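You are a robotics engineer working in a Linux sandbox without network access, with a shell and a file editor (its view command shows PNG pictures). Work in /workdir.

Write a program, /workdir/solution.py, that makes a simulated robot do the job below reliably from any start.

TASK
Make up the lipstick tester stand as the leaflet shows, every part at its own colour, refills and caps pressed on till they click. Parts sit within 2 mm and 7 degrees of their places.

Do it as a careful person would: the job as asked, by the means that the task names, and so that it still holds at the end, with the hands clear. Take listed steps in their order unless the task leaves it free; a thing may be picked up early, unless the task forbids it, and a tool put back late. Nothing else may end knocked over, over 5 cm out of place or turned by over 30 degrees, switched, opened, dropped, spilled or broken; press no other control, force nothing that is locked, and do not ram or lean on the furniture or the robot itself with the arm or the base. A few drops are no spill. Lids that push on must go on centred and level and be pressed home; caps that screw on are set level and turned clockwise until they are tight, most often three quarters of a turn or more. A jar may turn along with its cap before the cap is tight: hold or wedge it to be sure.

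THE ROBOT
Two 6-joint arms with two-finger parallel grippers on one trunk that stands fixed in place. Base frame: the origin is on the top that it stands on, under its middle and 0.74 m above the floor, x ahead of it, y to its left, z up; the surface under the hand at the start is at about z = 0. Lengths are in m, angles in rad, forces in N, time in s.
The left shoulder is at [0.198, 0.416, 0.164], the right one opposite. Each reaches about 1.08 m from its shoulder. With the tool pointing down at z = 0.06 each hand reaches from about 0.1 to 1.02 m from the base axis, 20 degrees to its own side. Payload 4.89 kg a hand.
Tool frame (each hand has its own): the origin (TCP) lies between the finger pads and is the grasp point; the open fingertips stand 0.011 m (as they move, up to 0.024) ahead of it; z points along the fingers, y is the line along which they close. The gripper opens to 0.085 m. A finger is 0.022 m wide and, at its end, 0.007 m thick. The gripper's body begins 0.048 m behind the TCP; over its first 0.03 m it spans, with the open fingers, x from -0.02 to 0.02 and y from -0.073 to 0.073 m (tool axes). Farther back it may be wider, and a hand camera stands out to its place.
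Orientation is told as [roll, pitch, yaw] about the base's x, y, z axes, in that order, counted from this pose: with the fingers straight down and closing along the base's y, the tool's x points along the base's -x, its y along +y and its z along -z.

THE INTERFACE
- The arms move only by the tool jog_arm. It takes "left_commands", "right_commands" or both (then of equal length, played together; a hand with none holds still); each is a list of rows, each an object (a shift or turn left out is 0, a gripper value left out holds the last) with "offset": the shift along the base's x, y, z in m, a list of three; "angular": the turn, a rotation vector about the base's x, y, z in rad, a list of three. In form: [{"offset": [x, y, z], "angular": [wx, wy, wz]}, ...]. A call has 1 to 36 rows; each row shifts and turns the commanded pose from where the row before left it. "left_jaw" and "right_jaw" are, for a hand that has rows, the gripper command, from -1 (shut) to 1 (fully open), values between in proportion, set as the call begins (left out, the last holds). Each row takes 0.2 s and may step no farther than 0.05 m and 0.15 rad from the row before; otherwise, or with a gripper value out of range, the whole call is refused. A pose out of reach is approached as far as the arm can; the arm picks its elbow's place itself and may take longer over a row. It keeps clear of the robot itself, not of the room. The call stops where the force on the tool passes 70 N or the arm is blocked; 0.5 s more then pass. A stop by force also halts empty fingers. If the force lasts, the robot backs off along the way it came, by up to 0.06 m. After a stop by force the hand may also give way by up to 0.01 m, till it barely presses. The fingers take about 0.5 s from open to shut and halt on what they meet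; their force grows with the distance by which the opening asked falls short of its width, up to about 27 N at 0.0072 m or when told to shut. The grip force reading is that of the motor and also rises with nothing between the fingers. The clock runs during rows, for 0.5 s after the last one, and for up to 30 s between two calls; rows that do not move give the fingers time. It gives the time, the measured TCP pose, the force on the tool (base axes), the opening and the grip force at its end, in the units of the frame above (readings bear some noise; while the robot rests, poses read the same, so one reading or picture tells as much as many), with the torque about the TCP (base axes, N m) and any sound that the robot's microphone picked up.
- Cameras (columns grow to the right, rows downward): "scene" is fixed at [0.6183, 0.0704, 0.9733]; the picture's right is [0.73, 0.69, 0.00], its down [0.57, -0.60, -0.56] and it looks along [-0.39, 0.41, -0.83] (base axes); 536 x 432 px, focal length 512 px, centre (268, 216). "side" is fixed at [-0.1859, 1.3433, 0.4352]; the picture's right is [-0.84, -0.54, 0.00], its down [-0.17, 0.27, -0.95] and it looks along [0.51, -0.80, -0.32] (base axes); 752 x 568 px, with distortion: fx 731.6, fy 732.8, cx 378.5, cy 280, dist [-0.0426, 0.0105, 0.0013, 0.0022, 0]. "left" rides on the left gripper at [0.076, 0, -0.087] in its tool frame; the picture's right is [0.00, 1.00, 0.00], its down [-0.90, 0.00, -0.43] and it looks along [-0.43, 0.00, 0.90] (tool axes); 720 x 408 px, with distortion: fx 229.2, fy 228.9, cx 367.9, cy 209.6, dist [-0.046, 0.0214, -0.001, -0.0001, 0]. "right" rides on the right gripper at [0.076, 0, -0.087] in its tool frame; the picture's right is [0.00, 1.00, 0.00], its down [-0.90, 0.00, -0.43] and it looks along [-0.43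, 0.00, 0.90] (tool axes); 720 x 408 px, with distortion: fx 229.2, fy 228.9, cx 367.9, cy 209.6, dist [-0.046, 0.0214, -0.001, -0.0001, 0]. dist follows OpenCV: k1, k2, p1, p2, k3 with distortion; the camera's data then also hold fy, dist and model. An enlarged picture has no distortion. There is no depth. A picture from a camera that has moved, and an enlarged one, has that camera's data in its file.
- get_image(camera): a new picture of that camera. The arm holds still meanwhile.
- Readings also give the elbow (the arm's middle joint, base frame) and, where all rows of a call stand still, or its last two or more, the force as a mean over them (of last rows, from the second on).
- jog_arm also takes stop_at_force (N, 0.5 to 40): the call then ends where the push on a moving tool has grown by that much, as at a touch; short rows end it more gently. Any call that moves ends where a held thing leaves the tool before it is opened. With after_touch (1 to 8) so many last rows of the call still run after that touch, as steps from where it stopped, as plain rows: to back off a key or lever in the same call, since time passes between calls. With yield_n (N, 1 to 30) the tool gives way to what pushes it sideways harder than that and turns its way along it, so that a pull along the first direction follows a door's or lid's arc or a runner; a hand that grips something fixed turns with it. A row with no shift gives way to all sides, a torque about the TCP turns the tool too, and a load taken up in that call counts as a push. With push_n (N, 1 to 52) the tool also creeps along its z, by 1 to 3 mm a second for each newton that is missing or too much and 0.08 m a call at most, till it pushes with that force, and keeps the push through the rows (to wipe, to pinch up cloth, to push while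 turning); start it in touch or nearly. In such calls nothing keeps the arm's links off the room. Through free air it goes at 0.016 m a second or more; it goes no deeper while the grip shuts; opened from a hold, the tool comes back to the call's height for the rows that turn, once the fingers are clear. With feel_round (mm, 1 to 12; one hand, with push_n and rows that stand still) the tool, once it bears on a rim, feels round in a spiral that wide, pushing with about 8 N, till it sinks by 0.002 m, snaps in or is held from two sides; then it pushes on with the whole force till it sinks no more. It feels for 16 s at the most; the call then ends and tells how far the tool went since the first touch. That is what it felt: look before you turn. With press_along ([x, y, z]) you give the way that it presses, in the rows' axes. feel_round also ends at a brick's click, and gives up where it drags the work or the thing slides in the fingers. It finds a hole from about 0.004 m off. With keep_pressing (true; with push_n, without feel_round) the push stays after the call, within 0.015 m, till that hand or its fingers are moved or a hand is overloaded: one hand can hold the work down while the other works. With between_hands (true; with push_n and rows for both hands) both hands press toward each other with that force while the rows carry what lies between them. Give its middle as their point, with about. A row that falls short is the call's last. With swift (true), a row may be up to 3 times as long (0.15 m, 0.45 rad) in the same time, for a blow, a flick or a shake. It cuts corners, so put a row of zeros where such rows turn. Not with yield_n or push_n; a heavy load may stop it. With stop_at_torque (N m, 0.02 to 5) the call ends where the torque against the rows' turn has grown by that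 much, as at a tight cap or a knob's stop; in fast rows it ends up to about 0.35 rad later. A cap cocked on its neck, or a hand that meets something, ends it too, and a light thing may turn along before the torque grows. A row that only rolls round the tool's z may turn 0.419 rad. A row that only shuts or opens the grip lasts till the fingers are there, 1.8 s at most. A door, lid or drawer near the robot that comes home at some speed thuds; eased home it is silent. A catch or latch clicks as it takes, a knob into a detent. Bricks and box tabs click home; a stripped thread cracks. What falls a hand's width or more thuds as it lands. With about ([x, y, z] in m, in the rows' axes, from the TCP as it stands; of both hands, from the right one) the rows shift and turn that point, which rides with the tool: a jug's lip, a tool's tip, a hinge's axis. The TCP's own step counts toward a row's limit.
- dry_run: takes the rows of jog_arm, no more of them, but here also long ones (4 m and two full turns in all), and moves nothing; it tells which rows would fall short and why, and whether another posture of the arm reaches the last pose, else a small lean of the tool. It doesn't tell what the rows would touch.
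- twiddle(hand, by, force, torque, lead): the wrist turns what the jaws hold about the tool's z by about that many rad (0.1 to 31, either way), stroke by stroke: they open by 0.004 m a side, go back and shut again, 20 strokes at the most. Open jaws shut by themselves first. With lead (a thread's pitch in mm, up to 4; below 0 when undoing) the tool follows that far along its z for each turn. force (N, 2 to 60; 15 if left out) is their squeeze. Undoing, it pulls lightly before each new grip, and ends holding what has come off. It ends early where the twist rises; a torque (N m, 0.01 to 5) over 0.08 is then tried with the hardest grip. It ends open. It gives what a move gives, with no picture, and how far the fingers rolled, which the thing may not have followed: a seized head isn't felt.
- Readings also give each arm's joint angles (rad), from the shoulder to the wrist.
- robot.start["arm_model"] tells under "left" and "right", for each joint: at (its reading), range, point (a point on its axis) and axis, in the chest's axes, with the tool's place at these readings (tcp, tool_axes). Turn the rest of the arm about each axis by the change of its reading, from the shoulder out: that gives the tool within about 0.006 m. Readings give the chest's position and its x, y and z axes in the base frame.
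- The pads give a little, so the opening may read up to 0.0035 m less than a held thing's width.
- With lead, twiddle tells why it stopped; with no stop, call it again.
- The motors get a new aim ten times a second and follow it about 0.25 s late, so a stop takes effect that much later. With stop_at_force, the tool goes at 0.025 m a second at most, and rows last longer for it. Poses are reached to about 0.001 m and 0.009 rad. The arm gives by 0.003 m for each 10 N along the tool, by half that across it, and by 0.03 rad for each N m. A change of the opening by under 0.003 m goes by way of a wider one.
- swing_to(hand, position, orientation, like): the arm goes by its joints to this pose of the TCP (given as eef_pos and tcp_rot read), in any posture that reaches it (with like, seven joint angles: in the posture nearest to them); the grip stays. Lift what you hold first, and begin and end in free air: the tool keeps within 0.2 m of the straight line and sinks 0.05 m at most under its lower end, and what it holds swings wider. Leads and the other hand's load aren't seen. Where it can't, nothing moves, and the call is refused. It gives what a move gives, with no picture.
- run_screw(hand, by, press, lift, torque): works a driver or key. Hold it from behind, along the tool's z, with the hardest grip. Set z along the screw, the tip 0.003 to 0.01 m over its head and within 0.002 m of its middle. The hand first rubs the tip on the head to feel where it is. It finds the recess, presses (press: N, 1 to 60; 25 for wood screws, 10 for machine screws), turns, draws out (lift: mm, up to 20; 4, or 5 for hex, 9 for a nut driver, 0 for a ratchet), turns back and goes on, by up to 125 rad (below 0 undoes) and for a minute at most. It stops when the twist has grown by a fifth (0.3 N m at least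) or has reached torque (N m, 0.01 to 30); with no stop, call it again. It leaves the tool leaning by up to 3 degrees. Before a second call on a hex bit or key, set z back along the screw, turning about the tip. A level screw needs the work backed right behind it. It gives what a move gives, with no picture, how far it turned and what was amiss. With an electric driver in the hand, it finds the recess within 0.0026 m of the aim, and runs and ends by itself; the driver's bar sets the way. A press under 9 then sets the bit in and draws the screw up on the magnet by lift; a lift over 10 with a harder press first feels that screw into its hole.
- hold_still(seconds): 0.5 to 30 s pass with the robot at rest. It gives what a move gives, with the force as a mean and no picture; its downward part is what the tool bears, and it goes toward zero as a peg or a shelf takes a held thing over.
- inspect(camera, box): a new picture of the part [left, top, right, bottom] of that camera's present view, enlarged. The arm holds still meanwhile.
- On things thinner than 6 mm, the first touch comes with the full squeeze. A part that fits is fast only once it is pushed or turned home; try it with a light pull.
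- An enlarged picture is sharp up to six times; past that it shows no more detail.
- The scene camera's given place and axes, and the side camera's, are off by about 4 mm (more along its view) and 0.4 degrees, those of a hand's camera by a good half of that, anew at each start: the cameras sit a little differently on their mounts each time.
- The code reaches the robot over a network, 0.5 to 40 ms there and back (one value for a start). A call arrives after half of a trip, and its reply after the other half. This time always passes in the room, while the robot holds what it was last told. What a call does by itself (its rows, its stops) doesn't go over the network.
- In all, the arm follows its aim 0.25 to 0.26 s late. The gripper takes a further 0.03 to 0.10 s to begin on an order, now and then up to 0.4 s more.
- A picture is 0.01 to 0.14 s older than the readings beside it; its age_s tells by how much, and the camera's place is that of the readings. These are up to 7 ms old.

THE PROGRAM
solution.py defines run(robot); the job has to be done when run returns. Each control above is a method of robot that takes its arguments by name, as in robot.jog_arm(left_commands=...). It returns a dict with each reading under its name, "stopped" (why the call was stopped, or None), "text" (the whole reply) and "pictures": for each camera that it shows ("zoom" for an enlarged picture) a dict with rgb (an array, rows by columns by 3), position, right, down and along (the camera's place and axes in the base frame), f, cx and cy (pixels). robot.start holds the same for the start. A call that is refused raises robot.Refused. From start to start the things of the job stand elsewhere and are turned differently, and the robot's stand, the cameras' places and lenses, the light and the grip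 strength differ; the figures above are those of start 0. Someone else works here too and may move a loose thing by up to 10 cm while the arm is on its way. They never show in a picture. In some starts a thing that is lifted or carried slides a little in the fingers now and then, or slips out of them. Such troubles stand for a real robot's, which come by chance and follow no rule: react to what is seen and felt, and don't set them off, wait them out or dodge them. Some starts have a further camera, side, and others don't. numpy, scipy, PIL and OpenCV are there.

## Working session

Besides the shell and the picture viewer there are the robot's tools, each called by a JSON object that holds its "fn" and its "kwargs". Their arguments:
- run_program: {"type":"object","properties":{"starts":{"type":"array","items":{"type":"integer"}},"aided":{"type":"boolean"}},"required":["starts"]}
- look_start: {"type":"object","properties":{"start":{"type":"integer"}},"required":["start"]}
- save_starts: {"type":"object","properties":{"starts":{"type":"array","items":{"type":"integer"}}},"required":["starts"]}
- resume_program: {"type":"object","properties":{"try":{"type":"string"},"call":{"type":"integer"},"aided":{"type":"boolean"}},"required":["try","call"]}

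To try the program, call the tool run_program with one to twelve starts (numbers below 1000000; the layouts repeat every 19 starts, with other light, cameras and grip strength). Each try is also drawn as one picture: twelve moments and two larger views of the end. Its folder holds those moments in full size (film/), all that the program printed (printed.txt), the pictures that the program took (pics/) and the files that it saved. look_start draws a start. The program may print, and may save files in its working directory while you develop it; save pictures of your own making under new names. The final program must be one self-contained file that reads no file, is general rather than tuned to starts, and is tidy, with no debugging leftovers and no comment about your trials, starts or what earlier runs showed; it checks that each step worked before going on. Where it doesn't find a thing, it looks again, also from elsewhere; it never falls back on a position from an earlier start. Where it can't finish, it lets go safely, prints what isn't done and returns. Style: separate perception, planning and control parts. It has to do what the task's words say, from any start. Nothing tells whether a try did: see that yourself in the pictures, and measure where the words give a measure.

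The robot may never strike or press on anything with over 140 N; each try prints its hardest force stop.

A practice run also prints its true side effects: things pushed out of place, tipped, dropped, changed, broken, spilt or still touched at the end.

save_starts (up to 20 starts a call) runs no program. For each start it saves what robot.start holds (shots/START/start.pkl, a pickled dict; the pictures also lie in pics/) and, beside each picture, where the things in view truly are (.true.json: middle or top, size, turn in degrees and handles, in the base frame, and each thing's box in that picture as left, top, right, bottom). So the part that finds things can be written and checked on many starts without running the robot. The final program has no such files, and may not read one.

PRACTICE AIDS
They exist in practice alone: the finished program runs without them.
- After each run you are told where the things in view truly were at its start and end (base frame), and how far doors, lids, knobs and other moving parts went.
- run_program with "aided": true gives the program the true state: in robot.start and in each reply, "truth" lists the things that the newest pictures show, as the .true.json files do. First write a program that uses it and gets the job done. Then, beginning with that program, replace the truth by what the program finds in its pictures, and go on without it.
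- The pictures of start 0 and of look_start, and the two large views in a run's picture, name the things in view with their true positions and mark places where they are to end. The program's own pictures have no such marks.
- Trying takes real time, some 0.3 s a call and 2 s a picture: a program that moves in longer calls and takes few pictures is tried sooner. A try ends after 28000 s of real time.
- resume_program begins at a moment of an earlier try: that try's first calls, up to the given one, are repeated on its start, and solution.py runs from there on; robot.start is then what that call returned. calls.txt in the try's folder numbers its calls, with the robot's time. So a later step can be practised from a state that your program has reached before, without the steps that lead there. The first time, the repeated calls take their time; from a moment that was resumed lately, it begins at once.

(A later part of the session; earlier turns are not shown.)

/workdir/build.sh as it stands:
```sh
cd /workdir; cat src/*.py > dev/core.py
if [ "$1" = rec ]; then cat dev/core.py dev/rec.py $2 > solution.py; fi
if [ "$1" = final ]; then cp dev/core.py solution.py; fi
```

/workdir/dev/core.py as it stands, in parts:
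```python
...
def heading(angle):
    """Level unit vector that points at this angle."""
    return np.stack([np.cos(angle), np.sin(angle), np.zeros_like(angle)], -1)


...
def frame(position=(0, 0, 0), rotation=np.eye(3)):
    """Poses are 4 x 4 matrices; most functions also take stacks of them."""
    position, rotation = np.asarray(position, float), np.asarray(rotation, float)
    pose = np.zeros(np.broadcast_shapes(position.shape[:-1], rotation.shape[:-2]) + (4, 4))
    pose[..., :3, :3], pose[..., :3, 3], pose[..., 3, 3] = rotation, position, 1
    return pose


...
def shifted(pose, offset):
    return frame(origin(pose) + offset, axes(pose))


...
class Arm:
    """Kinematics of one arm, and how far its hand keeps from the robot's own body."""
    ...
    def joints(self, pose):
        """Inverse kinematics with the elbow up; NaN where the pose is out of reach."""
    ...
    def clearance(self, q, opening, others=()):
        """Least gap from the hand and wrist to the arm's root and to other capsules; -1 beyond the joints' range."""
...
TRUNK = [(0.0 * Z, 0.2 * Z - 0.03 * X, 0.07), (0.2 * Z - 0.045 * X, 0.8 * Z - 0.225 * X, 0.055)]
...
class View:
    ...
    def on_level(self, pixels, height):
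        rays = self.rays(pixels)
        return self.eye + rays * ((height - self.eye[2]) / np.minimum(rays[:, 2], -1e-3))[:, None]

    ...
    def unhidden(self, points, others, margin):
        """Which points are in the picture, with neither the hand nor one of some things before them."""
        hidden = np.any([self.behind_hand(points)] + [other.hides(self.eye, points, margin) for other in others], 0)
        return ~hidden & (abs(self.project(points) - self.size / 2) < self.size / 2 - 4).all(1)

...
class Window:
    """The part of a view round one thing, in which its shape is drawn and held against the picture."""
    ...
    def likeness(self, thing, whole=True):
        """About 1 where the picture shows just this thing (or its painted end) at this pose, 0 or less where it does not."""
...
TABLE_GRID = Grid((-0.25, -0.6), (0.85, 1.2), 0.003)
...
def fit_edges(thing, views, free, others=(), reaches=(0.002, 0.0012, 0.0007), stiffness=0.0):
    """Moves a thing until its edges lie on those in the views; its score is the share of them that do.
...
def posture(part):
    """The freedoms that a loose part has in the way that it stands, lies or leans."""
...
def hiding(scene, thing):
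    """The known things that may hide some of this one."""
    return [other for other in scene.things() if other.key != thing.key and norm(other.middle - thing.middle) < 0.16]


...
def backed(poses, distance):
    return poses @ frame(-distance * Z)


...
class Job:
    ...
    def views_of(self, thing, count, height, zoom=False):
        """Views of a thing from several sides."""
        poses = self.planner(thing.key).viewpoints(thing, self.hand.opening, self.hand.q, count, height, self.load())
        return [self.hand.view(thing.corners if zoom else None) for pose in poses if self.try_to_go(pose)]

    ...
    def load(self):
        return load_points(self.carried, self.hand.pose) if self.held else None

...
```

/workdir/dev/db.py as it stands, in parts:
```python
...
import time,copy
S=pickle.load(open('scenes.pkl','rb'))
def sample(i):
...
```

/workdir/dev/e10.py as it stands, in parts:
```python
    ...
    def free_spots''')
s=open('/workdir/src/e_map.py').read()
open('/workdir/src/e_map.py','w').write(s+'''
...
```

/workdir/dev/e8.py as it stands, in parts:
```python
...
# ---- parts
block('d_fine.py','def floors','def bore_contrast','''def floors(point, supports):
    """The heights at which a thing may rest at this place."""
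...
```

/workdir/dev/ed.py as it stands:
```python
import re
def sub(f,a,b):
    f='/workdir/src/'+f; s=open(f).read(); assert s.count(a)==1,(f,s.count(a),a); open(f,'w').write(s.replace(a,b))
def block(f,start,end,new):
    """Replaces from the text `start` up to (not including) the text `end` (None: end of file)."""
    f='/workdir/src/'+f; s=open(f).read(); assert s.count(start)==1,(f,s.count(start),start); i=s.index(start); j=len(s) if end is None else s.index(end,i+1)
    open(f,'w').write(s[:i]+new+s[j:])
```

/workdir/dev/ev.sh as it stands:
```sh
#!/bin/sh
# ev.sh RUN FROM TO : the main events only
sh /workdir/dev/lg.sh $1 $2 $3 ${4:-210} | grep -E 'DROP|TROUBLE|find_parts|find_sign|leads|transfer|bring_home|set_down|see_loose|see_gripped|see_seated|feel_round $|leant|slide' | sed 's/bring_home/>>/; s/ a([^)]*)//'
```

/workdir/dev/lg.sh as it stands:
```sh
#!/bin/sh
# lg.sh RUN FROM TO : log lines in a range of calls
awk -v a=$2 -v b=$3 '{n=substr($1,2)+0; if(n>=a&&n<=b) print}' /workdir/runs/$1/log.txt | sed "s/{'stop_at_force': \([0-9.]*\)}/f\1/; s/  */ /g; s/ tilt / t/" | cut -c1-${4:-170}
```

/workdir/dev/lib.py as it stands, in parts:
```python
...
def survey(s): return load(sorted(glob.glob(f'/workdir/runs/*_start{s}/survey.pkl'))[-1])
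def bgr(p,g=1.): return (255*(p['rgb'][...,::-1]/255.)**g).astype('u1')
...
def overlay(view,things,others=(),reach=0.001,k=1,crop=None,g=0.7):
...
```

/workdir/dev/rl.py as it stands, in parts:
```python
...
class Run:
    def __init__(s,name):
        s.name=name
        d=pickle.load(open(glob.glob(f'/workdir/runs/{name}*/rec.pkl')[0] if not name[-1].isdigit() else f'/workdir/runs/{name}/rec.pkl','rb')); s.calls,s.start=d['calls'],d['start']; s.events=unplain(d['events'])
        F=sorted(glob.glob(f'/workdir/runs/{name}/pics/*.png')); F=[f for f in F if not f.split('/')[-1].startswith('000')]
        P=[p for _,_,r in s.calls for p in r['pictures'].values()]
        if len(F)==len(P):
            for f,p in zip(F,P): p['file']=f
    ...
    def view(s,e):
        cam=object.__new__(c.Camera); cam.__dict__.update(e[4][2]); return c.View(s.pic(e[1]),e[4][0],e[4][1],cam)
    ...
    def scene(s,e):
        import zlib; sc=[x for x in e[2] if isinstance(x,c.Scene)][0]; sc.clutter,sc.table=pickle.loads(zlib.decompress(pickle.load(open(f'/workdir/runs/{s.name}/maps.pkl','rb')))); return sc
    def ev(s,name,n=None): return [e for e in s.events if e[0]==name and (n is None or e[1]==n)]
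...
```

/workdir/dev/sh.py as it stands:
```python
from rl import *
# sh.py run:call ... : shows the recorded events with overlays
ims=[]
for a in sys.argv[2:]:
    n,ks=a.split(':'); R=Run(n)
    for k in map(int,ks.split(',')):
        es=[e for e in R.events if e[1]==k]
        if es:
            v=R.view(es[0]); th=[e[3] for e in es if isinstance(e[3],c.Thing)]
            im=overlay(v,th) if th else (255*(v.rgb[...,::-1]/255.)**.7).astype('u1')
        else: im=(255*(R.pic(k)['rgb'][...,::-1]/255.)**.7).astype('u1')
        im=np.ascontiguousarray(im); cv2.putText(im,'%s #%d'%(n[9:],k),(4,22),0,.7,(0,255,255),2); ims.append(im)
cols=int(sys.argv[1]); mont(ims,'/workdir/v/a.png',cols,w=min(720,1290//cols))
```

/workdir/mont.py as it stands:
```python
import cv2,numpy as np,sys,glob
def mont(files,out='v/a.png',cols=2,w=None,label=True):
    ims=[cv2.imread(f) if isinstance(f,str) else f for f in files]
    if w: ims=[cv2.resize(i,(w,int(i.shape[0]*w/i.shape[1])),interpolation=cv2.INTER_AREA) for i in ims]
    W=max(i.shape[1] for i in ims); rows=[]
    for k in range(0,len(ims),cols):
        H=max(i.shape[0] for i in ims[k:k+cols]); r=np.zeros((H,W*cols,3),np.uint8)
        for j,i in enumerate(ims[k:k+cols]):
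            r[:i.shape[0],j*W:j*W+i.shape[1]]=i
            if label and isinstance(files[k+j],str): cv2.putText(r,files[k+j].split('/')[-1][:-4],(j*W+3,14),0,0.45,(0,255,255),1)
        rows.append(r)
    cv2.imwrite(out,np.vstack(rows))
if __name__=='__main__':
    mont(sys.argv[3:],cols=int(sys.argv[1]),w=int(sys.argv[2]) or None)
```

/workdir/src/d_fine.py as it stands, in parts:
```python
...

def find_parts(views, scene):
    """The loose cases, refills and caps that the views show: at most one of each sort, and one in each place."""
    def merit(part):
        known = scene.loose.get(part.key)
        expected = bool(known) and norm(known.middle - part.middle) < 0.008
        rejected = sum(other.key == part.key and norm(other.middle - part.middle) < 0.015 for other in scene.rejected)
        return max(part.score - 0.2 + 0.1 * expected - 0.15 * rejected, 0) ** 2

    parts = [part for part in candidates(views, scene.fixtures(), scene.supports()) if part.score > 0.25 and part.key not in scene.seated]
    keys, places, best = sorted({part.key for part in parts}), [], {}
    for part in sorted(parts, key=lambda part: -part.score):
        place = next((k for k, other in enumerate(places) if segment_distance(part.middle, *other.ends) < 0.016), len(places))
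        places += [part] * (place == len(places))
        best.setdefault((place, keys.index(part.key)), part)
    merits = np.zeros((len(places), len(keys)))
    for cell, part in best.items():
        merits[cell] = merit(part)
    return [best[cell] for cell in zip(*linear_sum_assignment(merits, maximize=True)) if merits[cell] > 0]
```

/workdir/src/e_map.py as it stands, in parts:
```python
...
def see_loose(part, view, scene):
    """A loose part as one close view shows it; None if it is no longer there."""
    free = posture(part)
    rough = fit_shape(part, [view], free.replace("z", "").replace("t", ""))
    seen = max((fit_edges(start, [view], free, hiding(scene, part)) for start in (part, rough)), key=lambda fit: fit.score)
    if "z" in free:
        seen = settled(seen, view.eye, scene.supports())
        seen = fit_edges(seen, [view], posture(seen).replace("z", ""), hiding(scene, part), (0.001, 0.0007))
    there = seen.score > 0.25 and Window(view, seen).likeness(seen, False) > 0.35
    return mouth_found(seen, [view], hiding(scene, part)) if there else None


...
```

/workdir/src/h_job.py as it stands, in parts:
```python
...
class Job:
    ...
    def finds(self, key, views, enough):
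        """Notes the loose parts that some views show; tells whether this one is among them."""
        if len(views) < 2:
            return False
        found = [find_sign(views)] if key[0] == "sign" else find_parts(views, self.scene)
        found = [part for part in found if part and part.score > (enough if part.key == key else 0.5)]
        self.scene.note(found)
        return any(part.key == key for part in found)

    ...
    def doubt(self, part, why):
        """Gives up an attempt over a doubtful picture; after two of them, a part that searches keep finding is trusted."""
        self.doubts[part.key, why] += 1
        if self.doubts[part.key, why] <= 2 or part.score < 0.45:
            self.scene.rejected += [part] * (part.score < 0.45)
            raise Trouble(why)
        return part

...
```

```bash
cd /workdir/dev; sh ev.sh 016_start28 560 800 170 | head -70; grep -c DROP ../runs/016*/log.txt; grep TROUBLE ../runs/016*/log.txt | cut -d' ' -f3- | sort | uniq -c
```

```text
#564 1043s find_parts 
#571 1063s find_parts purple cap 0.70 err (-0.4 -0.2 0.0) t0/0; red cap 0.67 err (-0.3 -0.0 0.5) tilt 90/90
#571 1063s transfer c23.9 lean 0 doubt 2.0 direct False
#574 1079s see_loose None
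#574 1079s TROUBLE the part is not where it was
#574 1079s >> [('cap', 'purple')]
#574 1079s transfer c3.5 lean -20 doubt 0.0 direct True
#577 1087s see_loose purple cap s0.86 d(0.3 -0.3 0.0) err (-0.2 -0.4 0.0) t0/0
#582 1093s see_gripped purple cap s0.91 d(-0.1 0.0 0.3) err (0.3 -0.6 0.3) t0/0
#591 1116s feel_round 
#597 1124s see_seated 1 purple cap s0.70 d(0.2 -0.1 -0.0) err (-0.1 -0.5 -0.0) t0/0
#597 1124s >> [('cap', 'red')]
#605 1138s find_parts red cap 0.31 err (-0.5 -0.3 -0.5) t90/90
#605 1138s leads (0.296 0.673) (0.346 0.535) (0.069 0.898) (0.232 0.116) | true [([0.297, 0.675, 0.011], 90)]
#612 1157s find_parts red cap 0.77 err (-0.6 -0.5 -0.5) t90/90
#612 1157s transfer c6.9 lean 75 doubt 0.2 direct True
#615 1169s see_loose red cap s0.91 d(0.2 0.1 0.0) err (-0.4 -0.4 -0.5) t90/90
#620 1175s see_gripped red cap s0.92 d(1.4 0.8 0.3) err (0.3 0.8 -1.2) t90/90
#639 1209s see_seated 1 red cap s0.80 d(0.4 0.2 -0.1) err (0.4 0.3 -0.1) t0/0
#639 1209s >> [('sign', '')]
#639 1209s transfer c1.0 lean -10 doubt 0.0 direct True
#642 1216s see_loose sign s0.62 d(1.2 -2.7 0.0) err (-1.7 -3.8 0.0) t0/4
#647 1222s see_gripped sign s0.93 d(0.2 4.5 0.5) err (-0.2 0.7 0.5) t0/1
#649 1226s TROUBLE the part is not in the fingers
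#649 1226s >> [('sign', '')]
#657 1239s find_sign sign 0.48 err (-5.3 -2.7 -7.0) t0/9
#657 1239s leads (0.040 0.329) (0.206 0.147) (0.134 0.432) | true [([0.363, 0.323, 0.062], 9)]
#663 1256s find_sign 
#669 1272s find_sign sign 0.26 err (-73.9 -85.5 -7.0) t0/9
#675 1292s find_sign 
#707 1344s find_sign sign 0.49 err (-5.0 -1.1 -7.0) t0/9
#713 1362s see_seated 3 None
#713 1362s leads (0.025 -0.072) | true [([0.363, 0.323, 0.062], 9)]
#719 1376s find_sign 
#719 1376s find_sign sign 0.49 err (-5.0 -1.1 -7.0) t0/9
#719 1376s transfer c1.0 lean -10 doubt 0.0 direct True
#722 1382s see_loose None
#722 1382s TROUBLE the part is not where it was
#722 1382s >> [('sign', '')]
#730 1401s find_sign sign 0.58 err (-4.0 -2.0 -7.0) t0/9
#730 1401s transfer c0.8 lean -10 doubt 0.0 direct True
#732 1404s see_loose sign s0.56 d(-0.9 4.8 0.0) err (-4.9 2.8 -7.0) t0/9
#737 1410s see_gripped sign s0.85 d(0.2 -0.6 0.3) err (0.0 2.2 -6.7) t0/6
#756 1441s see_seated 1 sign s0.65 d(0.2 -0.2 3.4) err (-10.5 -0.6 -3.6) t0/6
#762 1453s see_seated 3 None
#762 1453s TROUBLE the part is not in its seat
#762 1453s >> [('sign', '')]
#770 1469s find_sign 
#776 1484s see_seated 3 None
#776 1484s leads (0.132 0.730) (0.005 0.350) (0.024 0.217) (0.059 0.666) (0.625 0.877) (0.672 0.295) | true [([0.289, 0.486, 0.069], 6)]
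#782 1504s find_sign 
#789 1529s find_sign 
#796 1547s find_sign 
../runs/016_start21/log.txt:10
../runs/016_start22/log.txt:8
../runs/016_start28/log.txt:11
../runs/016_start7/log.txt:11
      6 TROUBLE a part is not to be seen
      1 TROUBLE the fingers did not close on the part
      1 TROUBLE the part does not hold still
      1 TROUBLE the part is not in its seat
     44 TROUBLE the part is not in the fingers
      4 TROUBLE the part is not where it was
```

```bash
cd /workdir/dev; sh lg.sh 016_start28 642 650 200; sh lg.sh 016_start28 732 762 200; python sh.py 3 016_start28:732,737,741,744,756,762
```

```text
#642 1216s see_loose sign s0.62 d(1.2 -2.7 0.0) a(0.0 0.0 -0.2) err (-1.7 -3.8 0.0) t0/4
#644 1219s jog f4 (369.3 308.1 112.8) F (-0.2 0.4 -0.5) w22.2 
#645 1220s jog f4 (369.1 309.1 105.2) F (0.3 0.3 -0.7) w22.2 
#647 1222s see_gripped sign s0.93 d(0.2 4.5 0.5) a(0.0 0.0 0.0) err (-0.2 0.7 0.5) t0/1
#648 1224s line_up 
#649 1226s jog {} (365.3 326.3 229.6) F (-0.5 0.5 0.0) w0.1 STOP 9 the held thing left the tool 
#649 1226s TROUBLE the part is not in the fingers
#649 1226s bring_home [('sign', '')]
#649 1226s search [('sign', '')]
#732 1404s see_loose sign s0.56 d(-0.9 4.8 0.0) a(0.0 0.0 1.5) err (-4.9 2.8 -7.0) t0/9
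#734 1408s jog f4 (358.5 320.9 113.2) F (0.2 0.0 0.1) w22.0 
#735 1409s jog f4 (358.8 322.6 106.0) F (-1.2 0.5 -0.7) w22.0 
#737 1410s see_gripped sign s0.85 d(0.2 -0.6 0.3) a(0.0 0.0 0.0) err (0.0 2.2 -6.7) t0/6
#738 1413s line_up 
#740 1418s see_held sign s0.91 d(-7.4 -0.3 1.8) a(-0.3 8.3 -0.0) err (-9.9 -0.5 -4.9) t8/6
#740 1418s see_stand stand s0.90 d(0.2 0.3 0.0) a(0.0 0.0 -0.1) err (-0.4 0.6 0.0) t0/0
#742 1420s see_held sign s0.93 d(5.7 0.1 -0.9) a(0.2 -6.5 0.0) err (-3.2 0.0 -7.2) t6/2
#742 1420s see_stand stand s0.93 d(0.2 0.1 0.0) a(0.0 0.0 -0.0) err (-0.2 0.7 0.0) t0/0
#744 1423s see_held sign s0.92 d(-6.4 -0.1 0.8) a(-0.2 7.2 0.0) err (-10.4 -0.3 -5.2) t7/4
#744 1423s see_stand stand s0.92 d(-0.2 -0.2 0.0) a(0.0 0.0 0.1) err (-0.4 0.5 0.0) t0/0
#746 1426s see_held sign s0.90 d(-0.0 0.1 0.0) a(-0.0 0.0 -0.0) err (-9.7 0.3 -6.8) t0/3
#746 1426s see_stand stand s0.93 d(-0.0 0.1 0.0) a(0.0 0.0 -0.1) err (-0.5 0.6 0.0) t0/0
#748 1430s jog f4 (282.0 486.1 135.5) F (0.0 -0.6 -0.5) w3.9 
#749 1430s see_held sign s0.88 d(-0.1 -0.0 -0.0) a(-0.0 0.0 0.0) err (-9.3 -0.7 -6.4) t0/3
#749 1430s see_stand same
#750 1432s press_home 
#751 1436s jog f5 (282.0 485.2 116.5) F (-0.5 0.7 0.5) w3.9 STOP 16 touch 
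#752 1438s jog f12 (281.6 485.2 115.0) F (-1.1 0.3 0.3) w3.9 STOP 7 touch 
#752 1438s release 
#756 1441s see_stand same
#756 1441s see_seated 1 sign s0.65 d(0.2 -0.2 3.4) a(0.0 0.0 0.0) err (-10.5 -0.6 -3.6) t0/6
#756 1441s stand_views 
#762 1453s see_stand stand s0.96 d(0.2 0.1 0.0) a(0.0 0.0 0.0) err (-0.2 0.7 0.0) t0/0
#762 1453s see_stand stand s0.93 d(-0.2 -0.4 0.0) a(0.0 0.0 0.2) err (-0.6 0.2 0.0) t0/0
#762 1453s see_stand stand s0.95 d(0.0 -0.3 0.0) a(0.0 0.0 0.1) err (-0.4 0.3 0.0) t0/0
#762 1453s see_seated 3 None
#762 1453s TROUBLE the part is not in its seat
#762 1453s bring_home [('sign', '')]
#762 1453s search [('sign', '')]Traceback (most recent call last):
  File "/workdir/dev/sh.py", line 11, in <module>
    else: im=(255*(R.pic(k)['rgb'][...,::-1]/255.)**.7).astype('u1')
                   ~~~~~^^^
  File "/workdir/dev/rl.py", line 20, in pic
    P=s.calls[n-1][2]['pictures']; p=dict(P[cam] if cam else list(P.values())[0]); p['rgb']=decode(p); return p
                                                             ~~~~~~~~~~~~~~~~^^^
IndexError: list index out of range
```

View /workdir/v/a.png

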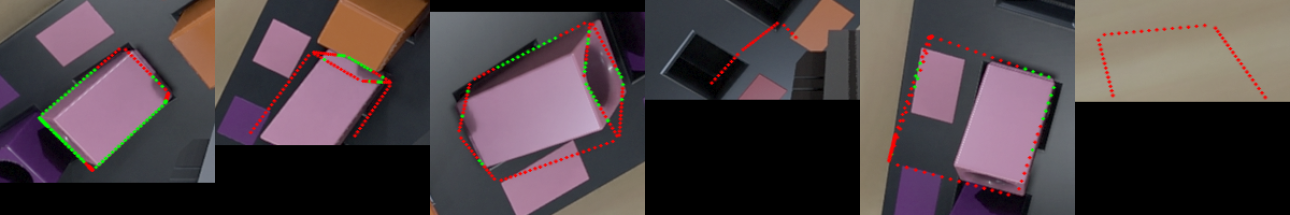

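```bash
cd /workdir/dev; python sh.py 3 016_start28:732,737,740,742,756,762
```

```text
(no output)
```

View /workdir/v/a.png

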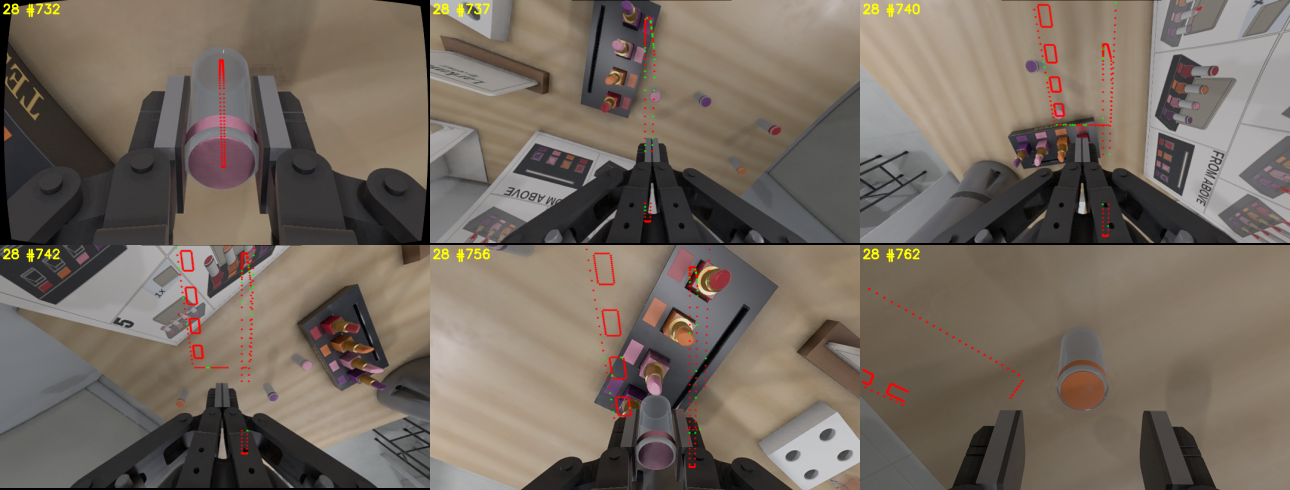

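```bash
cd /workdir/dev; sed -i "s|F=sorted(glob.glob(f'/workdir/runs/{name}/pics/\*.png'));|F=sorted(glob.glob(f'/workdir/runs/{name}/pics/*.png'),key=lambda f:int(f.split('/')[-1].split('_')[0]));|" rl.py; python sh.py 3 016_start28:732,737,740,742,756,762
```

```text
(no output)
```

View /workdir/v/a.png

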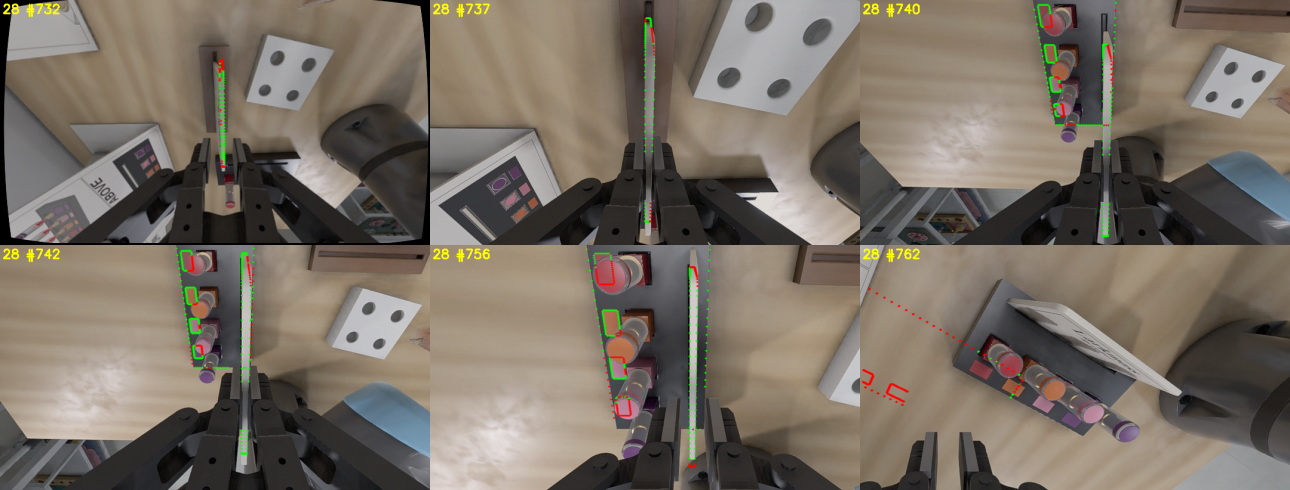

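```bash
cd /workdir/dev; for r in 016_start22 016_start28 016_start7 016_start21; do grep -E 'TROUBLE' ../runs/$r/log.txt | grep -vE 'not in the fingers|not to be seen|its seat' | cut -d' ' -f1,4- | tr '\n' ';'; echo; done; sh ev.sh 016_start22 160 250 190; echo; sh ev.sh 016_start22 530 560 190
```

```text
#212 the part does not hold still;
#194 the part is not where it was;#574 the part is not where it was;#722 the part is not where it was;
#175 the fingers did not close on the part;
#633 the part is not where it was;
#160 275s DROP orange case 18 19 (0.148 0.755 0.136)
#160 275s TROUBLE the part is not in the fingers
#160 275s >> [('case', 'orange')]
#168 296s find_parts purple cap 0.75 err (-0.0 0.3 0.0) t0/0; red cap 0.61 err (0.4 0.1 0.0) tilt 0/0; orange case 0.29 err (-0.1 1.0 4.0) tilt 90/45
#174 310s see_seated 3 None
#174 310s leads (0.147 0.762) (-0.034 0.822) (-0.008 0.840) | true [([0.148, 0.761, 0.033], 45)]
#180 327s find_parts orange case 0.75 err (-0.2 0.9 0.9) t46/45
#180 327s transfer c1.5 lean -10 doubt 0.0 direct True
#183 334s see_loose orange case s0.97 d(0.1 0.1 0.0) err (-0.1 1.0 0.9) t46/45
#188 340s see_gripped orange case s0.95 d(-0.1 0.1 -0.2) err (-0.2 1.1 0.7) t46/45
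#200 360s see_seated 1 orange case s0.96 d(-0.4 -0.0 0.2) err (-0.5 0.6 0.2) t0/0
#200 360s >> [('case', 'red')]
#200 360s transfer c3.3 lean 50 doubt 0.4 direct True
#203 369s see_loose red case s0.56 d(-0.6 -0.5 0.0) err (2.5 -5.5 -7.0) t90/0
#203 369s transfer c3.6 lean 50 doubt 0.4 direct True
#206 378s see_loose red case s0.54 d(-5.7 12.0 0.0) err (-3.2 6.5 -7.0) t90/0
#206 378s transfer c3.6 lean 50 doubt 0.4 direct True
#209 388s see_loose red case s0.57 d(5.8 -11.7 0.0) err (2.6 -5.2 -7.0) t90/0
#209 388s transfer c3.6 lean 50 doubt 0.4 direct True
#212 398s see_loose red case s0.61 d(-6.2 12.1 0.0) err (-3.5 6.9 -7.0) t90/0
#212 398s TROUBLE the part does not hold still
#212 398s >> [('case', 'red')]
#220 417s find_parts pink cap 0.79 err (0.3 0.2 0.0) t0/0; purple cap 0.77 err (0.1 1.1 0.0) tilt 0/0; orange refill 0.76 err (-0.7 -0.1 0.5) tilt 0/0; orange cap 0.73 err (0.4 0.8 0.0) tilt
#220 417s transfer c0.7 lean 0 doubt 0.0 direct True
#222 421s see_loose red case s0.79 d(-0.3 -0.0 0.0) err (-0.8 0.5 0.0) t0/0
#227 427s see_gripped red case s0.82 d(0.0 0.6 -0.0) err (-0.3 0.4 -0.0) t0/0
#231 436s DROP red case 15 19 (0.140 0.803 0.151)
#231 436s TROUBLE the part is not in the fingers
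#231 436s >> [('case', 'red')]
#240 453s find_parts orange refill 0.75 err (-0.6 -0.2 0.5) t0/0; pink cap 0.73 err (0.1 -0.0 0.0) tilt 0/0; red cap 0.73 err (0.3 0.2 0.0) tilt 0/0; purple refill 0.72 err (0.0 -0.1 0.5) ti
#246 469s see_seated 3 None
#246 469s leads (0.195 0.799) (0.112 0.073) (0.503 0.725) (0.549 0.817) (0.338 0.249) (0.236 0.138) | true [([0.197, 0.798, 0.037], 90)]

#530 1009s see_gripped red cap s0.96 d(0.3 0.1 0.1) err (0.6 -0.2 0.1) t0/0
#534 1016s DROP red cap 12 20 (0.180 0.827 0.158)
#534 1016s TROUBLE the part is not in the fingers
#534 1016s >> [('cap', 'red')]
#542 1032s find_parts 
#548 1044s see_seated 3 None
#548 1044s leads (0.179 0.807) (0.215 0.799) (0.136 0.801) (0.067 0.301) (0.303 0.185) (0.095 0.148) | true [([0.195, 0.819, 0.036], 89)]
#554 1059s find_parts red cap 0.61 err (-0.4 0.2 -0.2) t90/89
#554 1059s transfer c6.1 lean 75 doubt 1.0 direct True
#557 1067s see_loose None
```

```bash
cd /workdir/dev; sh ev.sh 016_start28 171 215 190; echo;  sh ev.sh 016_start28 545 565 190; echo; sh ev.sh 016_start7 160 200 190
```

```text
#171 286s DROP red case 24 28 (0.347 0.536 0.149)
#171 286s TROUBLE the part is not in the fingers
#171 286s >> [('case', 'red')]
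#179 304s find_parts orange refill 0.80 err (-0.9 -0.5 0.5) t0/0; pink cap 0.75 err (0.2 -0.6 0.0) tilt 0/0; purple refill 0.74 err (-0.8 -0.9 0.5) tilt 0/0; purple cap 0.65 err (-0.6 -0.2 0
#185 316s see_seated 3 None
#185 316s leads (0.339 0.568) (0.001 0.345) (0.628 0.883) (0.156 0.889) (-0.022 0.461) (0.134 0.432) | true [([0.338, 0.57, 0.037], 90)]
#191 331s find_parts pink cap 0.86 err (0.0 -0.2 0.0) t0/0; red case 0.71 err (0.3 -0.3 0.0) tilt 90/90; purple cap 0.39 err (-52.2 -153.4 26.0) tilt 0/0
#191 331s transfer c8.1 lean -55 doubt 0.2 direct False
#194 345s see_loose None
#194 345s TROUBLE the part is not where it was
#194 345s >> [('case', 'red')]
#202 363s find_parts orange refill 0.85 err (-1.0 -0.8 0.5) t0/0; red refill 0.79 err (-0.6 0.7 0.5) tilt 0/0; purple refill 0.75 err (-1.1 -1.2 0.5) tilt 0/0; pink cap 0.68 err (0.1 -0.5 0.
#202 363s transfer c8.0 lean 68 doubt 0.1 direct False
#204 371s see_loose red case s0.93 d(-0.1 0.5 0.0) err (0.3 0.8 0.0) t90/90
#209 377s see_gripped red case s0.92 d(-0.2 -0.5 0.0) err (-0.2 0.3 0.0) t90/90
#210 379s set_down 

#552 1013s find_parts purple cap 0.63 err (-0.5 0.1 0.0) t0/0; red cap 0.36 err (-0.4 -0.0 0.5) tilt 90/90
#558 1030s see_seated 3 None
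#558 1030s leads (0.347 0.546) (0.293 0.682) (0.635 0.865) (0.206 0.193) (0.136 0.428) (-0.021 0.462) | true [([0.294, 0.681, 0.01], 90)]
#564 1043s find_parts 

#160 289s DROP pink case 4 26 (0.294 0.806 0.149)
#160 289s TROUBLE the part is not in the fingers
#160 289s >> [('case', 'pink')]
#168 309s find_parts orange cap 0.72 err (0.1 -0.5 0.0) t0/0; pink cap 0.72 err (-0.3 -0.0 0.0) tilt 0/0; pink case 0.68 err (0.3 -0.3 0.0) tilt 0/0; red cap 0.65 err (-0.2 0.5 0.0) tilt 0/0
#168 309s transfer c1.2 lean 0 doubt 0.0 direct True
#171 315s see_loose pink case s0.65 d(-0.3 0.5 0.0) err (0.0 0.3 0.0) t0/0
#175 322s TROUBLE the fingers did not close on the part
#177 326s >> [('case', 'pink')]
#185 347s find_parts pink case 0.69 err (0.4 0.5 0.0) t0/0; pink cap 0.69 err (-0.1 -0.0 0.0) tilt 0/0; purple cap 0.66 err (0.8 -0.2 0.0) tilt 0/0; orange cap 0.65 err (0.1 -0.3 0.0) tilt 0
#185 347s transfer c1.1 lean 0 doubt 0.0 direct True
#187 352s see_loose pink case s0.63 d(-0.3 0.2 0.0) err (0.1 0.7 0.0) t0/0
#192 358s see_gripped pink case s0.85 d(0.1 0.4 -0.1) err (-0.2 0.5 -0.1) t0/0
#196 363s DROP pink case 7 26 (0.352 0.830 0.154)
#196 363s TROUBLE the part is not in the fingers
#196 363s >> [('case', 'purple')]
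#196 363s transfer c0.1 lean 0 doubt 0.0 direct True
#199 368s see_loose purple case s0.52 d(-0.8 0.7 0.0) err (-0.0 0.4 0.0) t0/0
```

```bash
cd /workdir/dev; sh lg.sh 016_start7 171 176 150; sh ev.sh 016_start21 612 645 170; python - <<'EOF'
from rl import *
R=Run('016_start7')
for n in (169,174,175,176): k,a,r=R.calls[n-1]; print(n,k,{x:y for x,y in a.items() if 'comm' not in x},r['time'],r['left_gripper_width'],r['left_gripper_force'],r['stopped'])
ims=[]
for n,k in (('016_start22',557),('016_start28',194),('016_start28',574),('016_start21',633)):
    R=Run(n); e=R.ev('see_loose',k)[0]; v=R.view(e); p=e[2][0]; sc=R.scene(e); f=c.fit_edges(p,[v],c.posture(p),c.hiding(sc,p)); print(n,k,f.score,c.Window(v,f).likeness(f,False)); ims.append(overlay(v,[f]))
mont(ims,'/workdir/v/a.png',4,w=322)
EOF
```

```text
#171 315s see_loose pink case s0.65 d(-0.3 0.5 0.0) a(0.0 0.0 0.6) err (0.0 0.3 0.0) t0/0
#173 319s jog f4 (292.7 806.4 48.8) F (0.2 0.0 0.5) w39.9 
#174 320s jog f4 (291.7 806.8 41.6) F (-0.5 -0.6 -0.7) w39.9 
#175 322s TROUBLE the fingers did not close on the part
#612 1123s set_down 
#615 1127s DROP red cap 4 21 (0.258 0.459 0.123)
#615 1127s TROUBLE the part is not in the fingers
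#615 1127s >> [('cap', 'red')]
#623 1145s find_parts 
#623 1145s leads (0.250 0.461) (0.163 0.600) (0.004 0.340) (0.069 0.218) (0.052 0.687) (0.339 0.006) | true [([0.251, 0.461, 0.011], 90)]
#630 1162s find_parts red cap 0.76 err (0.0 -0.3 -0.5) t90/90
#630 1162s transfer c40.0 lean 100 doubt 1.5 direct False
#633 1175s see_loose None
#633 1175s TROUBLE the part is not where it was
#633 1175s >> [('cap', 'red')]
#641 1193s find_parts red cap 0.44 err (0.1 -0.0 -0.5) t90/90
#641 1193s leads (0.242 0.443) (0.164 0.600) (0.048 0.624) (0.009 0.341) (0.086 0.184) (0.074 0.759) | true [([0.251, 0.461, 0.011], 90)]
169 jog_arm {'left_jaw': -0.05882352941176494} 311.9 0.0399 0.0 None
174 jog_arm {'stop_at_force': 4} 320.3 0.0399 0.1 None
175 jog_arm {'left_jaw': -1.0} 321.6 0.0 20.2 None
176 jog_arm {'left_jaw': -0.06117647058823539} 322.8 0.04 0.1 None
016_start22 557 0.924426782949298 0.27976023339240264
016_start28 194 0.6312664124446038 0.1369873784030052
016_start28 574 0.6924219637409349 0.3378876605861432
016_start21 633 0.7280968018532266 0.10536406623498676
```

View /workdir/v/a.png

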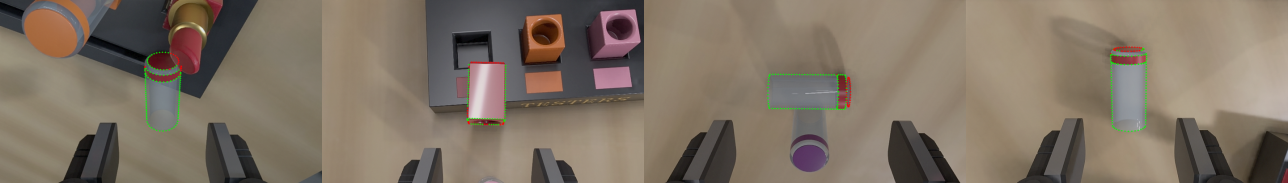

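```bash
cd /workdir/dev; python - <<'EOF'
from rl import *
R=Run('016_start7')
for e in R.events:
    if 160<e[1]<193: print(e[0],e[1],e[5]['pink lipstick case']['centre'])
EOF
cat > /tmp/e.py <<'EOF'
import sys; sys.path.insert(0,'/workdir/dev')
from ed import *
sub('e_map.py','''    there = seen.score > 0.25 and Window(view, seen).likeness(seen, False) > 0.35
''','''    there = seen.score > 0.6 or seen.score > 0.25 and Window(view, seen).likeness(seen, False) > 0.35
''')
sub('h_job.py','''            self.scene.rejected += [part] * (part.score < 0.45)
''','''            if part.score < 0.45:
                self.scene.rejected.append(part)
''')
sub('h_job.py','''        found = [part for part in found if part and part.score > (enough if part.key == key else 0.5)]
''','''        found = [part for part in found if part and (part.score > enough if part.key == key else part.score > 0.5 and shown_whole(part, views))]
''')
sub('d_fine.py','''def find_parts(''','''def shown_whole(part, views):
    return sum(view.unhidden(part.corners, (), 0).all() for view in views) > 1


def find_parts(''')
EOF
python /tmp/e.py && sh ../build.sh; grep -n "to_leave\|bring_home \[('sign" ../runs/016_start7/log.txt ../runs/016_start21/log.txt ../runs/013_start*/log.txt | cut -c1-90; sed -n 1,12p ../runs/016_start7/calls.txt | cut -c1-150
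```

```text
locate_stand 168 [0.292, 0.805, 0.018]
find_parts 168 [0.292, 0.805, 0.018]
see_loose 171 [0.292, 0.805, 0.018]
locate_stand 185 [0.354, 0.86, 0.018]
find_parts 185 [0.354, 0.86, 0.018]
see_loose 187 [0.354, 0.86, 0.018]
see_gripped 192 [0.355, 0.861, 0.018]
../runs/016_start7/log.txt:426:#606 1098s bring_home [('sign', '')]
../runs/016_start21/log.txt:476:#695 1304s bring_home [('sign', '')]
../runs/013_start0/log.txt:232:#299 498s bring_home [('sign', '')]
../runs/013_start1/log.txt:249:#315 534s bring_home [('sign', '')]
../runs/013_start12/log.txt:277:#376 696s bring_home [('sign', '')]
../runs/013_start6/log.txt:237:#309 506s bring_home [('sign', '')]
1 3.8 s jog_arm
2 6.1 s jog_arm
3 6.1 s get_image
4 7.6 s jog_arm
5 7.7 s get_image
6 9.2 s jog_arm
7 9.2 s get_image
8 10.8 s jog_arm
9 10.8 s get_image
10 12.3 s jog_arm
11 12.3 s get_image
12 13.8 s jog_arm
```

```bash
cd /workdir/dev; cat lib.py | head -60; ls ../shots | tr '\n' ' '; ls ../shots/1/pics ../runs/016_start7/film
```

```text
import sys,pickle,cv2,glob,numpy as np
sys.path.insert(0,'/workdir')
from mont import mont
np.set_printoptions(precision=4,suppress=True,linewidth=170)
def load(f):
    D=pickle.load(open(f,'rb'))
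    for p in D['pics']: p['rgb']=cv2.imdecode(p.pop('png'),1)
    return D
def survey(s): return load(sorted(glob.glob(f'/workdir/runs/*_start{s}/survey.pkl'))[-1])
def bgr(p,g=1.): return (255*(p['rgb'][...,::-1]/255.)**g).astype('u1')
def views_of(D,pics=None):
    from core import Camera,View,Arm
    arm=Arm('left',D['start'])
    P=pics or [p for p in D['pics'][4:] if p['cam']=='left']
    cam=Camera(P[0],P[0]['tool']); V=[View(p,p['tool'],p['w'],cam,arm.capsules(arm.joints(p['tool']))[:5]) for p in P]; cam.balance(V); return cam,V
def tname(t): return {'case':'%s lipstick case','cap':'%s-topped cap','refill':'%s lipstick refill','sign':'%scream header sign','stand':'%sblack tester stand'}[t.kind]%t.colour
def overlay(view,things,others=(),reach=0.001,k=1,crop=None,g=0.7):
    from core import Edges,carry
    im=cv2.resize((255*(view.rgb[...,::-1]/255.)**g).astype('u1'),None,fx=k,fy=k,interpolation=cv2.INTER_CUBIC); allp=[]
    for t in things:
        e=Edges(t,view,reach,[o for o in others if o is not t]); P=view.project(carry(t.pose,e.points)); er=e.errors(t.pose); allp.append(view.project(t.corners))
        for p,w,r in zip(P,e.weights/e.trust,er):
            cv2.circle(im,tuple(np.int32(((p+.5)*k-.5)*16)),16,(0,255,0) if w>.4 and abs(r)<2 else (0,0,255),-1,cv2.LINE_AA,4)
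    if crop:
        c=(np.concatenate(allp).min(0)+np.concatenate(allp).max(0))/2*k; x,y=np.clip(c-np.array(crop)/2,0,np.maximum(0,np.array(im.shape[1::-1])-crop)).astype(int); im=im[y:y+crop[1],x:x+crop[0]]
    return im
def perceive(s):
    import core as c
    D=survey(s); cam,V=views_of(D); stand,cols=c.find_stand(V)
    stand=c.calibrate(cam,stand,c.best_views(V,stand.middle,6))
    rack=c.find_rack(V); return D,cam,V,stand,cols,c.find_parts(V,c.Scene(stand,cols,None,None,rack)),c.find_sign(V)
def draw_map(H,table,truth=None,things=()):
    import core as c
    im=cv2.applyColorMap(np.uint8(np.clip(H/0.13,0,1)*255),cv2.COLORMAP_JET); im[H==0]=(0,0,0); im[(H==0)&table]=(70,70,70)
    for n,t in (truth or {}).items():
        P=c.carry(c.standing(t['centre'],np.radians(t['yaw'])),c.square(t['size'][0]/2,t['size'][1]/2)); cv2.polylines(im,[np.int32(c.TABLE_GRID.cells(P))],True,(255,255,255),1)
    return cv2.rotate(im,cv2.ROTATE_90_COUNTERCLOCKWISE)[:,::-1]
0 1 10 11 12 13 14 15 16 17 18 19 2 20 24 26 3 39 4 43 5 58 6 7 8 9 ../runs/016_start7/film:
00_0s.png
01_41s.png
02_79s.png
03_126s.png
04_188s.png
05_271s.png
06_379s.png
07_533s.png
08_737s.png
09_861s.png
10_1008s.png
11_1145s.png

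../shots/1/pics:
000_left.json
000_left.png
000_left.true.json
000_right.json
000_right.png
000_right.true.json
000_scene.json
000_scene.png
000_scene.true.json
000_side.json
000_side.png
000_side.true.json
```

```bash
cd /workdir/dev; python - <<'EOF'
from lib import *
import core as c
ims=[]
for s in (0,1,2,5,8,12,13,17):
    D=survey(s); P=[p for p in D['pics'][4:] if p['cam']=='left']
    p=max(P,key=lambda p:p['tool'][1,3]) if s not in (1,5) else P[2]
    im=bgr(p,.7).copy(); cv2.putText(im,'%d (%.2f %.2f)'%(s,*p['tool'][:2,3]),(5,30),0,1,(0,255,255),2); ims.append(im)
mont(ims,'/workdir/v/a.png',4,w=322)
S=pickle.load(open('scenes.pkl','rb'))
for s in range(19):
    sc=S[s][0]; P=c.TABLE_GRID.low+c.TABLE_GRID.cell*np.argwhere(sc.table)[:,::-1]; print(s,np.percentile(P,(0.1,99.9),0).T.ravel().round(3),end='; ')
EOF
```

```text
0 [-0.043  0.701 -0.588  0.93 ]; 1 [-0.019  0.713 -0.6    0.501]; 2 [-0.052  0.701 -0.567  0.93 ]; 3 [-0.052  0.716 -0.588  0.975]; 4 [-0.037  0.704 -0.528  0.975]; 5 [-0.019  0.717 -0.6    0.501]; 6 [-0.052  0.704 -0.528  0.975]; 7 [-0.052  0.707 -0.588  0.972]; 8 [-0.031  0.707 -0.567  0.933]; 9 [-0.049  0.713 -0.528  0.975]; 10 [-0.031  0.704 -0.588  0.975]; 11 [-0.052  0.701 -0.588  0.975]; 12 [-0.046  0.707 -0.531  0.975]; 13 [-0.049  0.704 -0.588  0.975]; 14 [-0.049  0.701 -0.528  0.975]; 15 [-0.049  0.704 -0.525  0.975]; 16 [-0.049  0.713 -0.528  0.975]; 17 [-0.052  0.707 -0.588  0.93 ]; 18 [-0.052  0.704 -0.528  0.975]; 
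```

View /workdir/v/a.png

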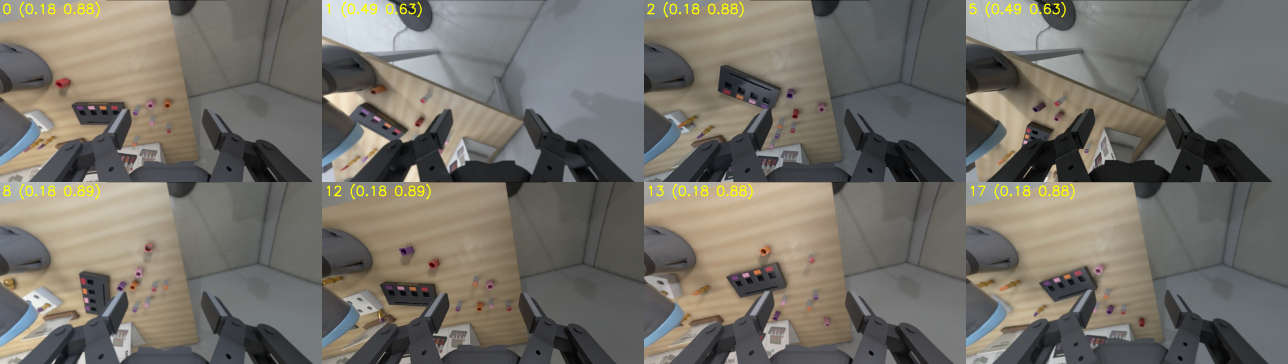

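```bash
cd /workdir/dev; python - <<'EOF'
from lib import *
from core import *
for s,px in ((0,(273,80)),(2,(928-644,88)),(8,(274,267-183)),(12,(607-322,270-183)),(13,(916-644,265-183)),(17,(1238-966,266-183))):
    D=survey(s); cam,V=views_of(D); v=max(V,key=lambda v:v.tool[1,3]); print(s,v.on_level(np.array([px])*720/322,-0.74).round(2),end=' ')
print()
S=pickle.load(open('scenes.pkl','rb')); sc,start,_=S[3]; arm=Arm('left',start)
for edge in (0.975,0.5):
  print('edge',edge,' rows: heading of tool (270 = straight onto the edge), camera side; cols x')
  for hd in (210,225,240,255,270,285,300,315,330):
    row=''
    for side in (1,-1):
      for x in np.arange(0,0.66,0.05):
        z=heading(np.radians(hd)); y=side*Z; P=frame((x,edge+0.04,0.002),np.array([np.cross(y,z),y,z]).T); Ps=np.array([P,backed(P,0.05),shifted(P,0.15*Z)])
        q=arm.joints(Ps); g=arm.clearance(np.nan_to_num(q,nan=9),0.03,TRUNK).min(); row+='#' if g>0.01 else '.'
      row+='  '
    print(hd,row)
EOF
```

```text
0 [[ 0.76  1.98 -0.74]] 2 [[ 0.91  2.14 -0.74]] 8 [[ 0.83  2.   -0.74]] 12 [[ 0.89  2.13 -0.74]] 13 [[ 0.78  1.97 -0.74]] 17 [[ 0.8   1.99 -0.74]] 
edge 0.975  rows: heading of tool (270 = straight onto the edge), camera side; cols x
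210 ####..........  ####..........  
225 #.............  #.............  
240 ..............  ..............  
255 ..............  ..............  
270 ..............  ..............  
285 ..............  ..............  
300 ..............  ..............  
315 ...######.....  ...######.....  
330 ##############  ##############  
edge 0.5  rows: heading of tool (270 = straight onto the edge), camera side; cols x
210 ############..  ############..  
225 ##.##########.  ##.##########.  
240 #..##########.  #..##########.  
255 #..###########  #..###########  
270 #....#########  #....#########  
285 #....#########  #....#########  
300 #.....########  #.....########  
315 #.....########  #......#######  
330 .......#####.#  ........####.#  
```

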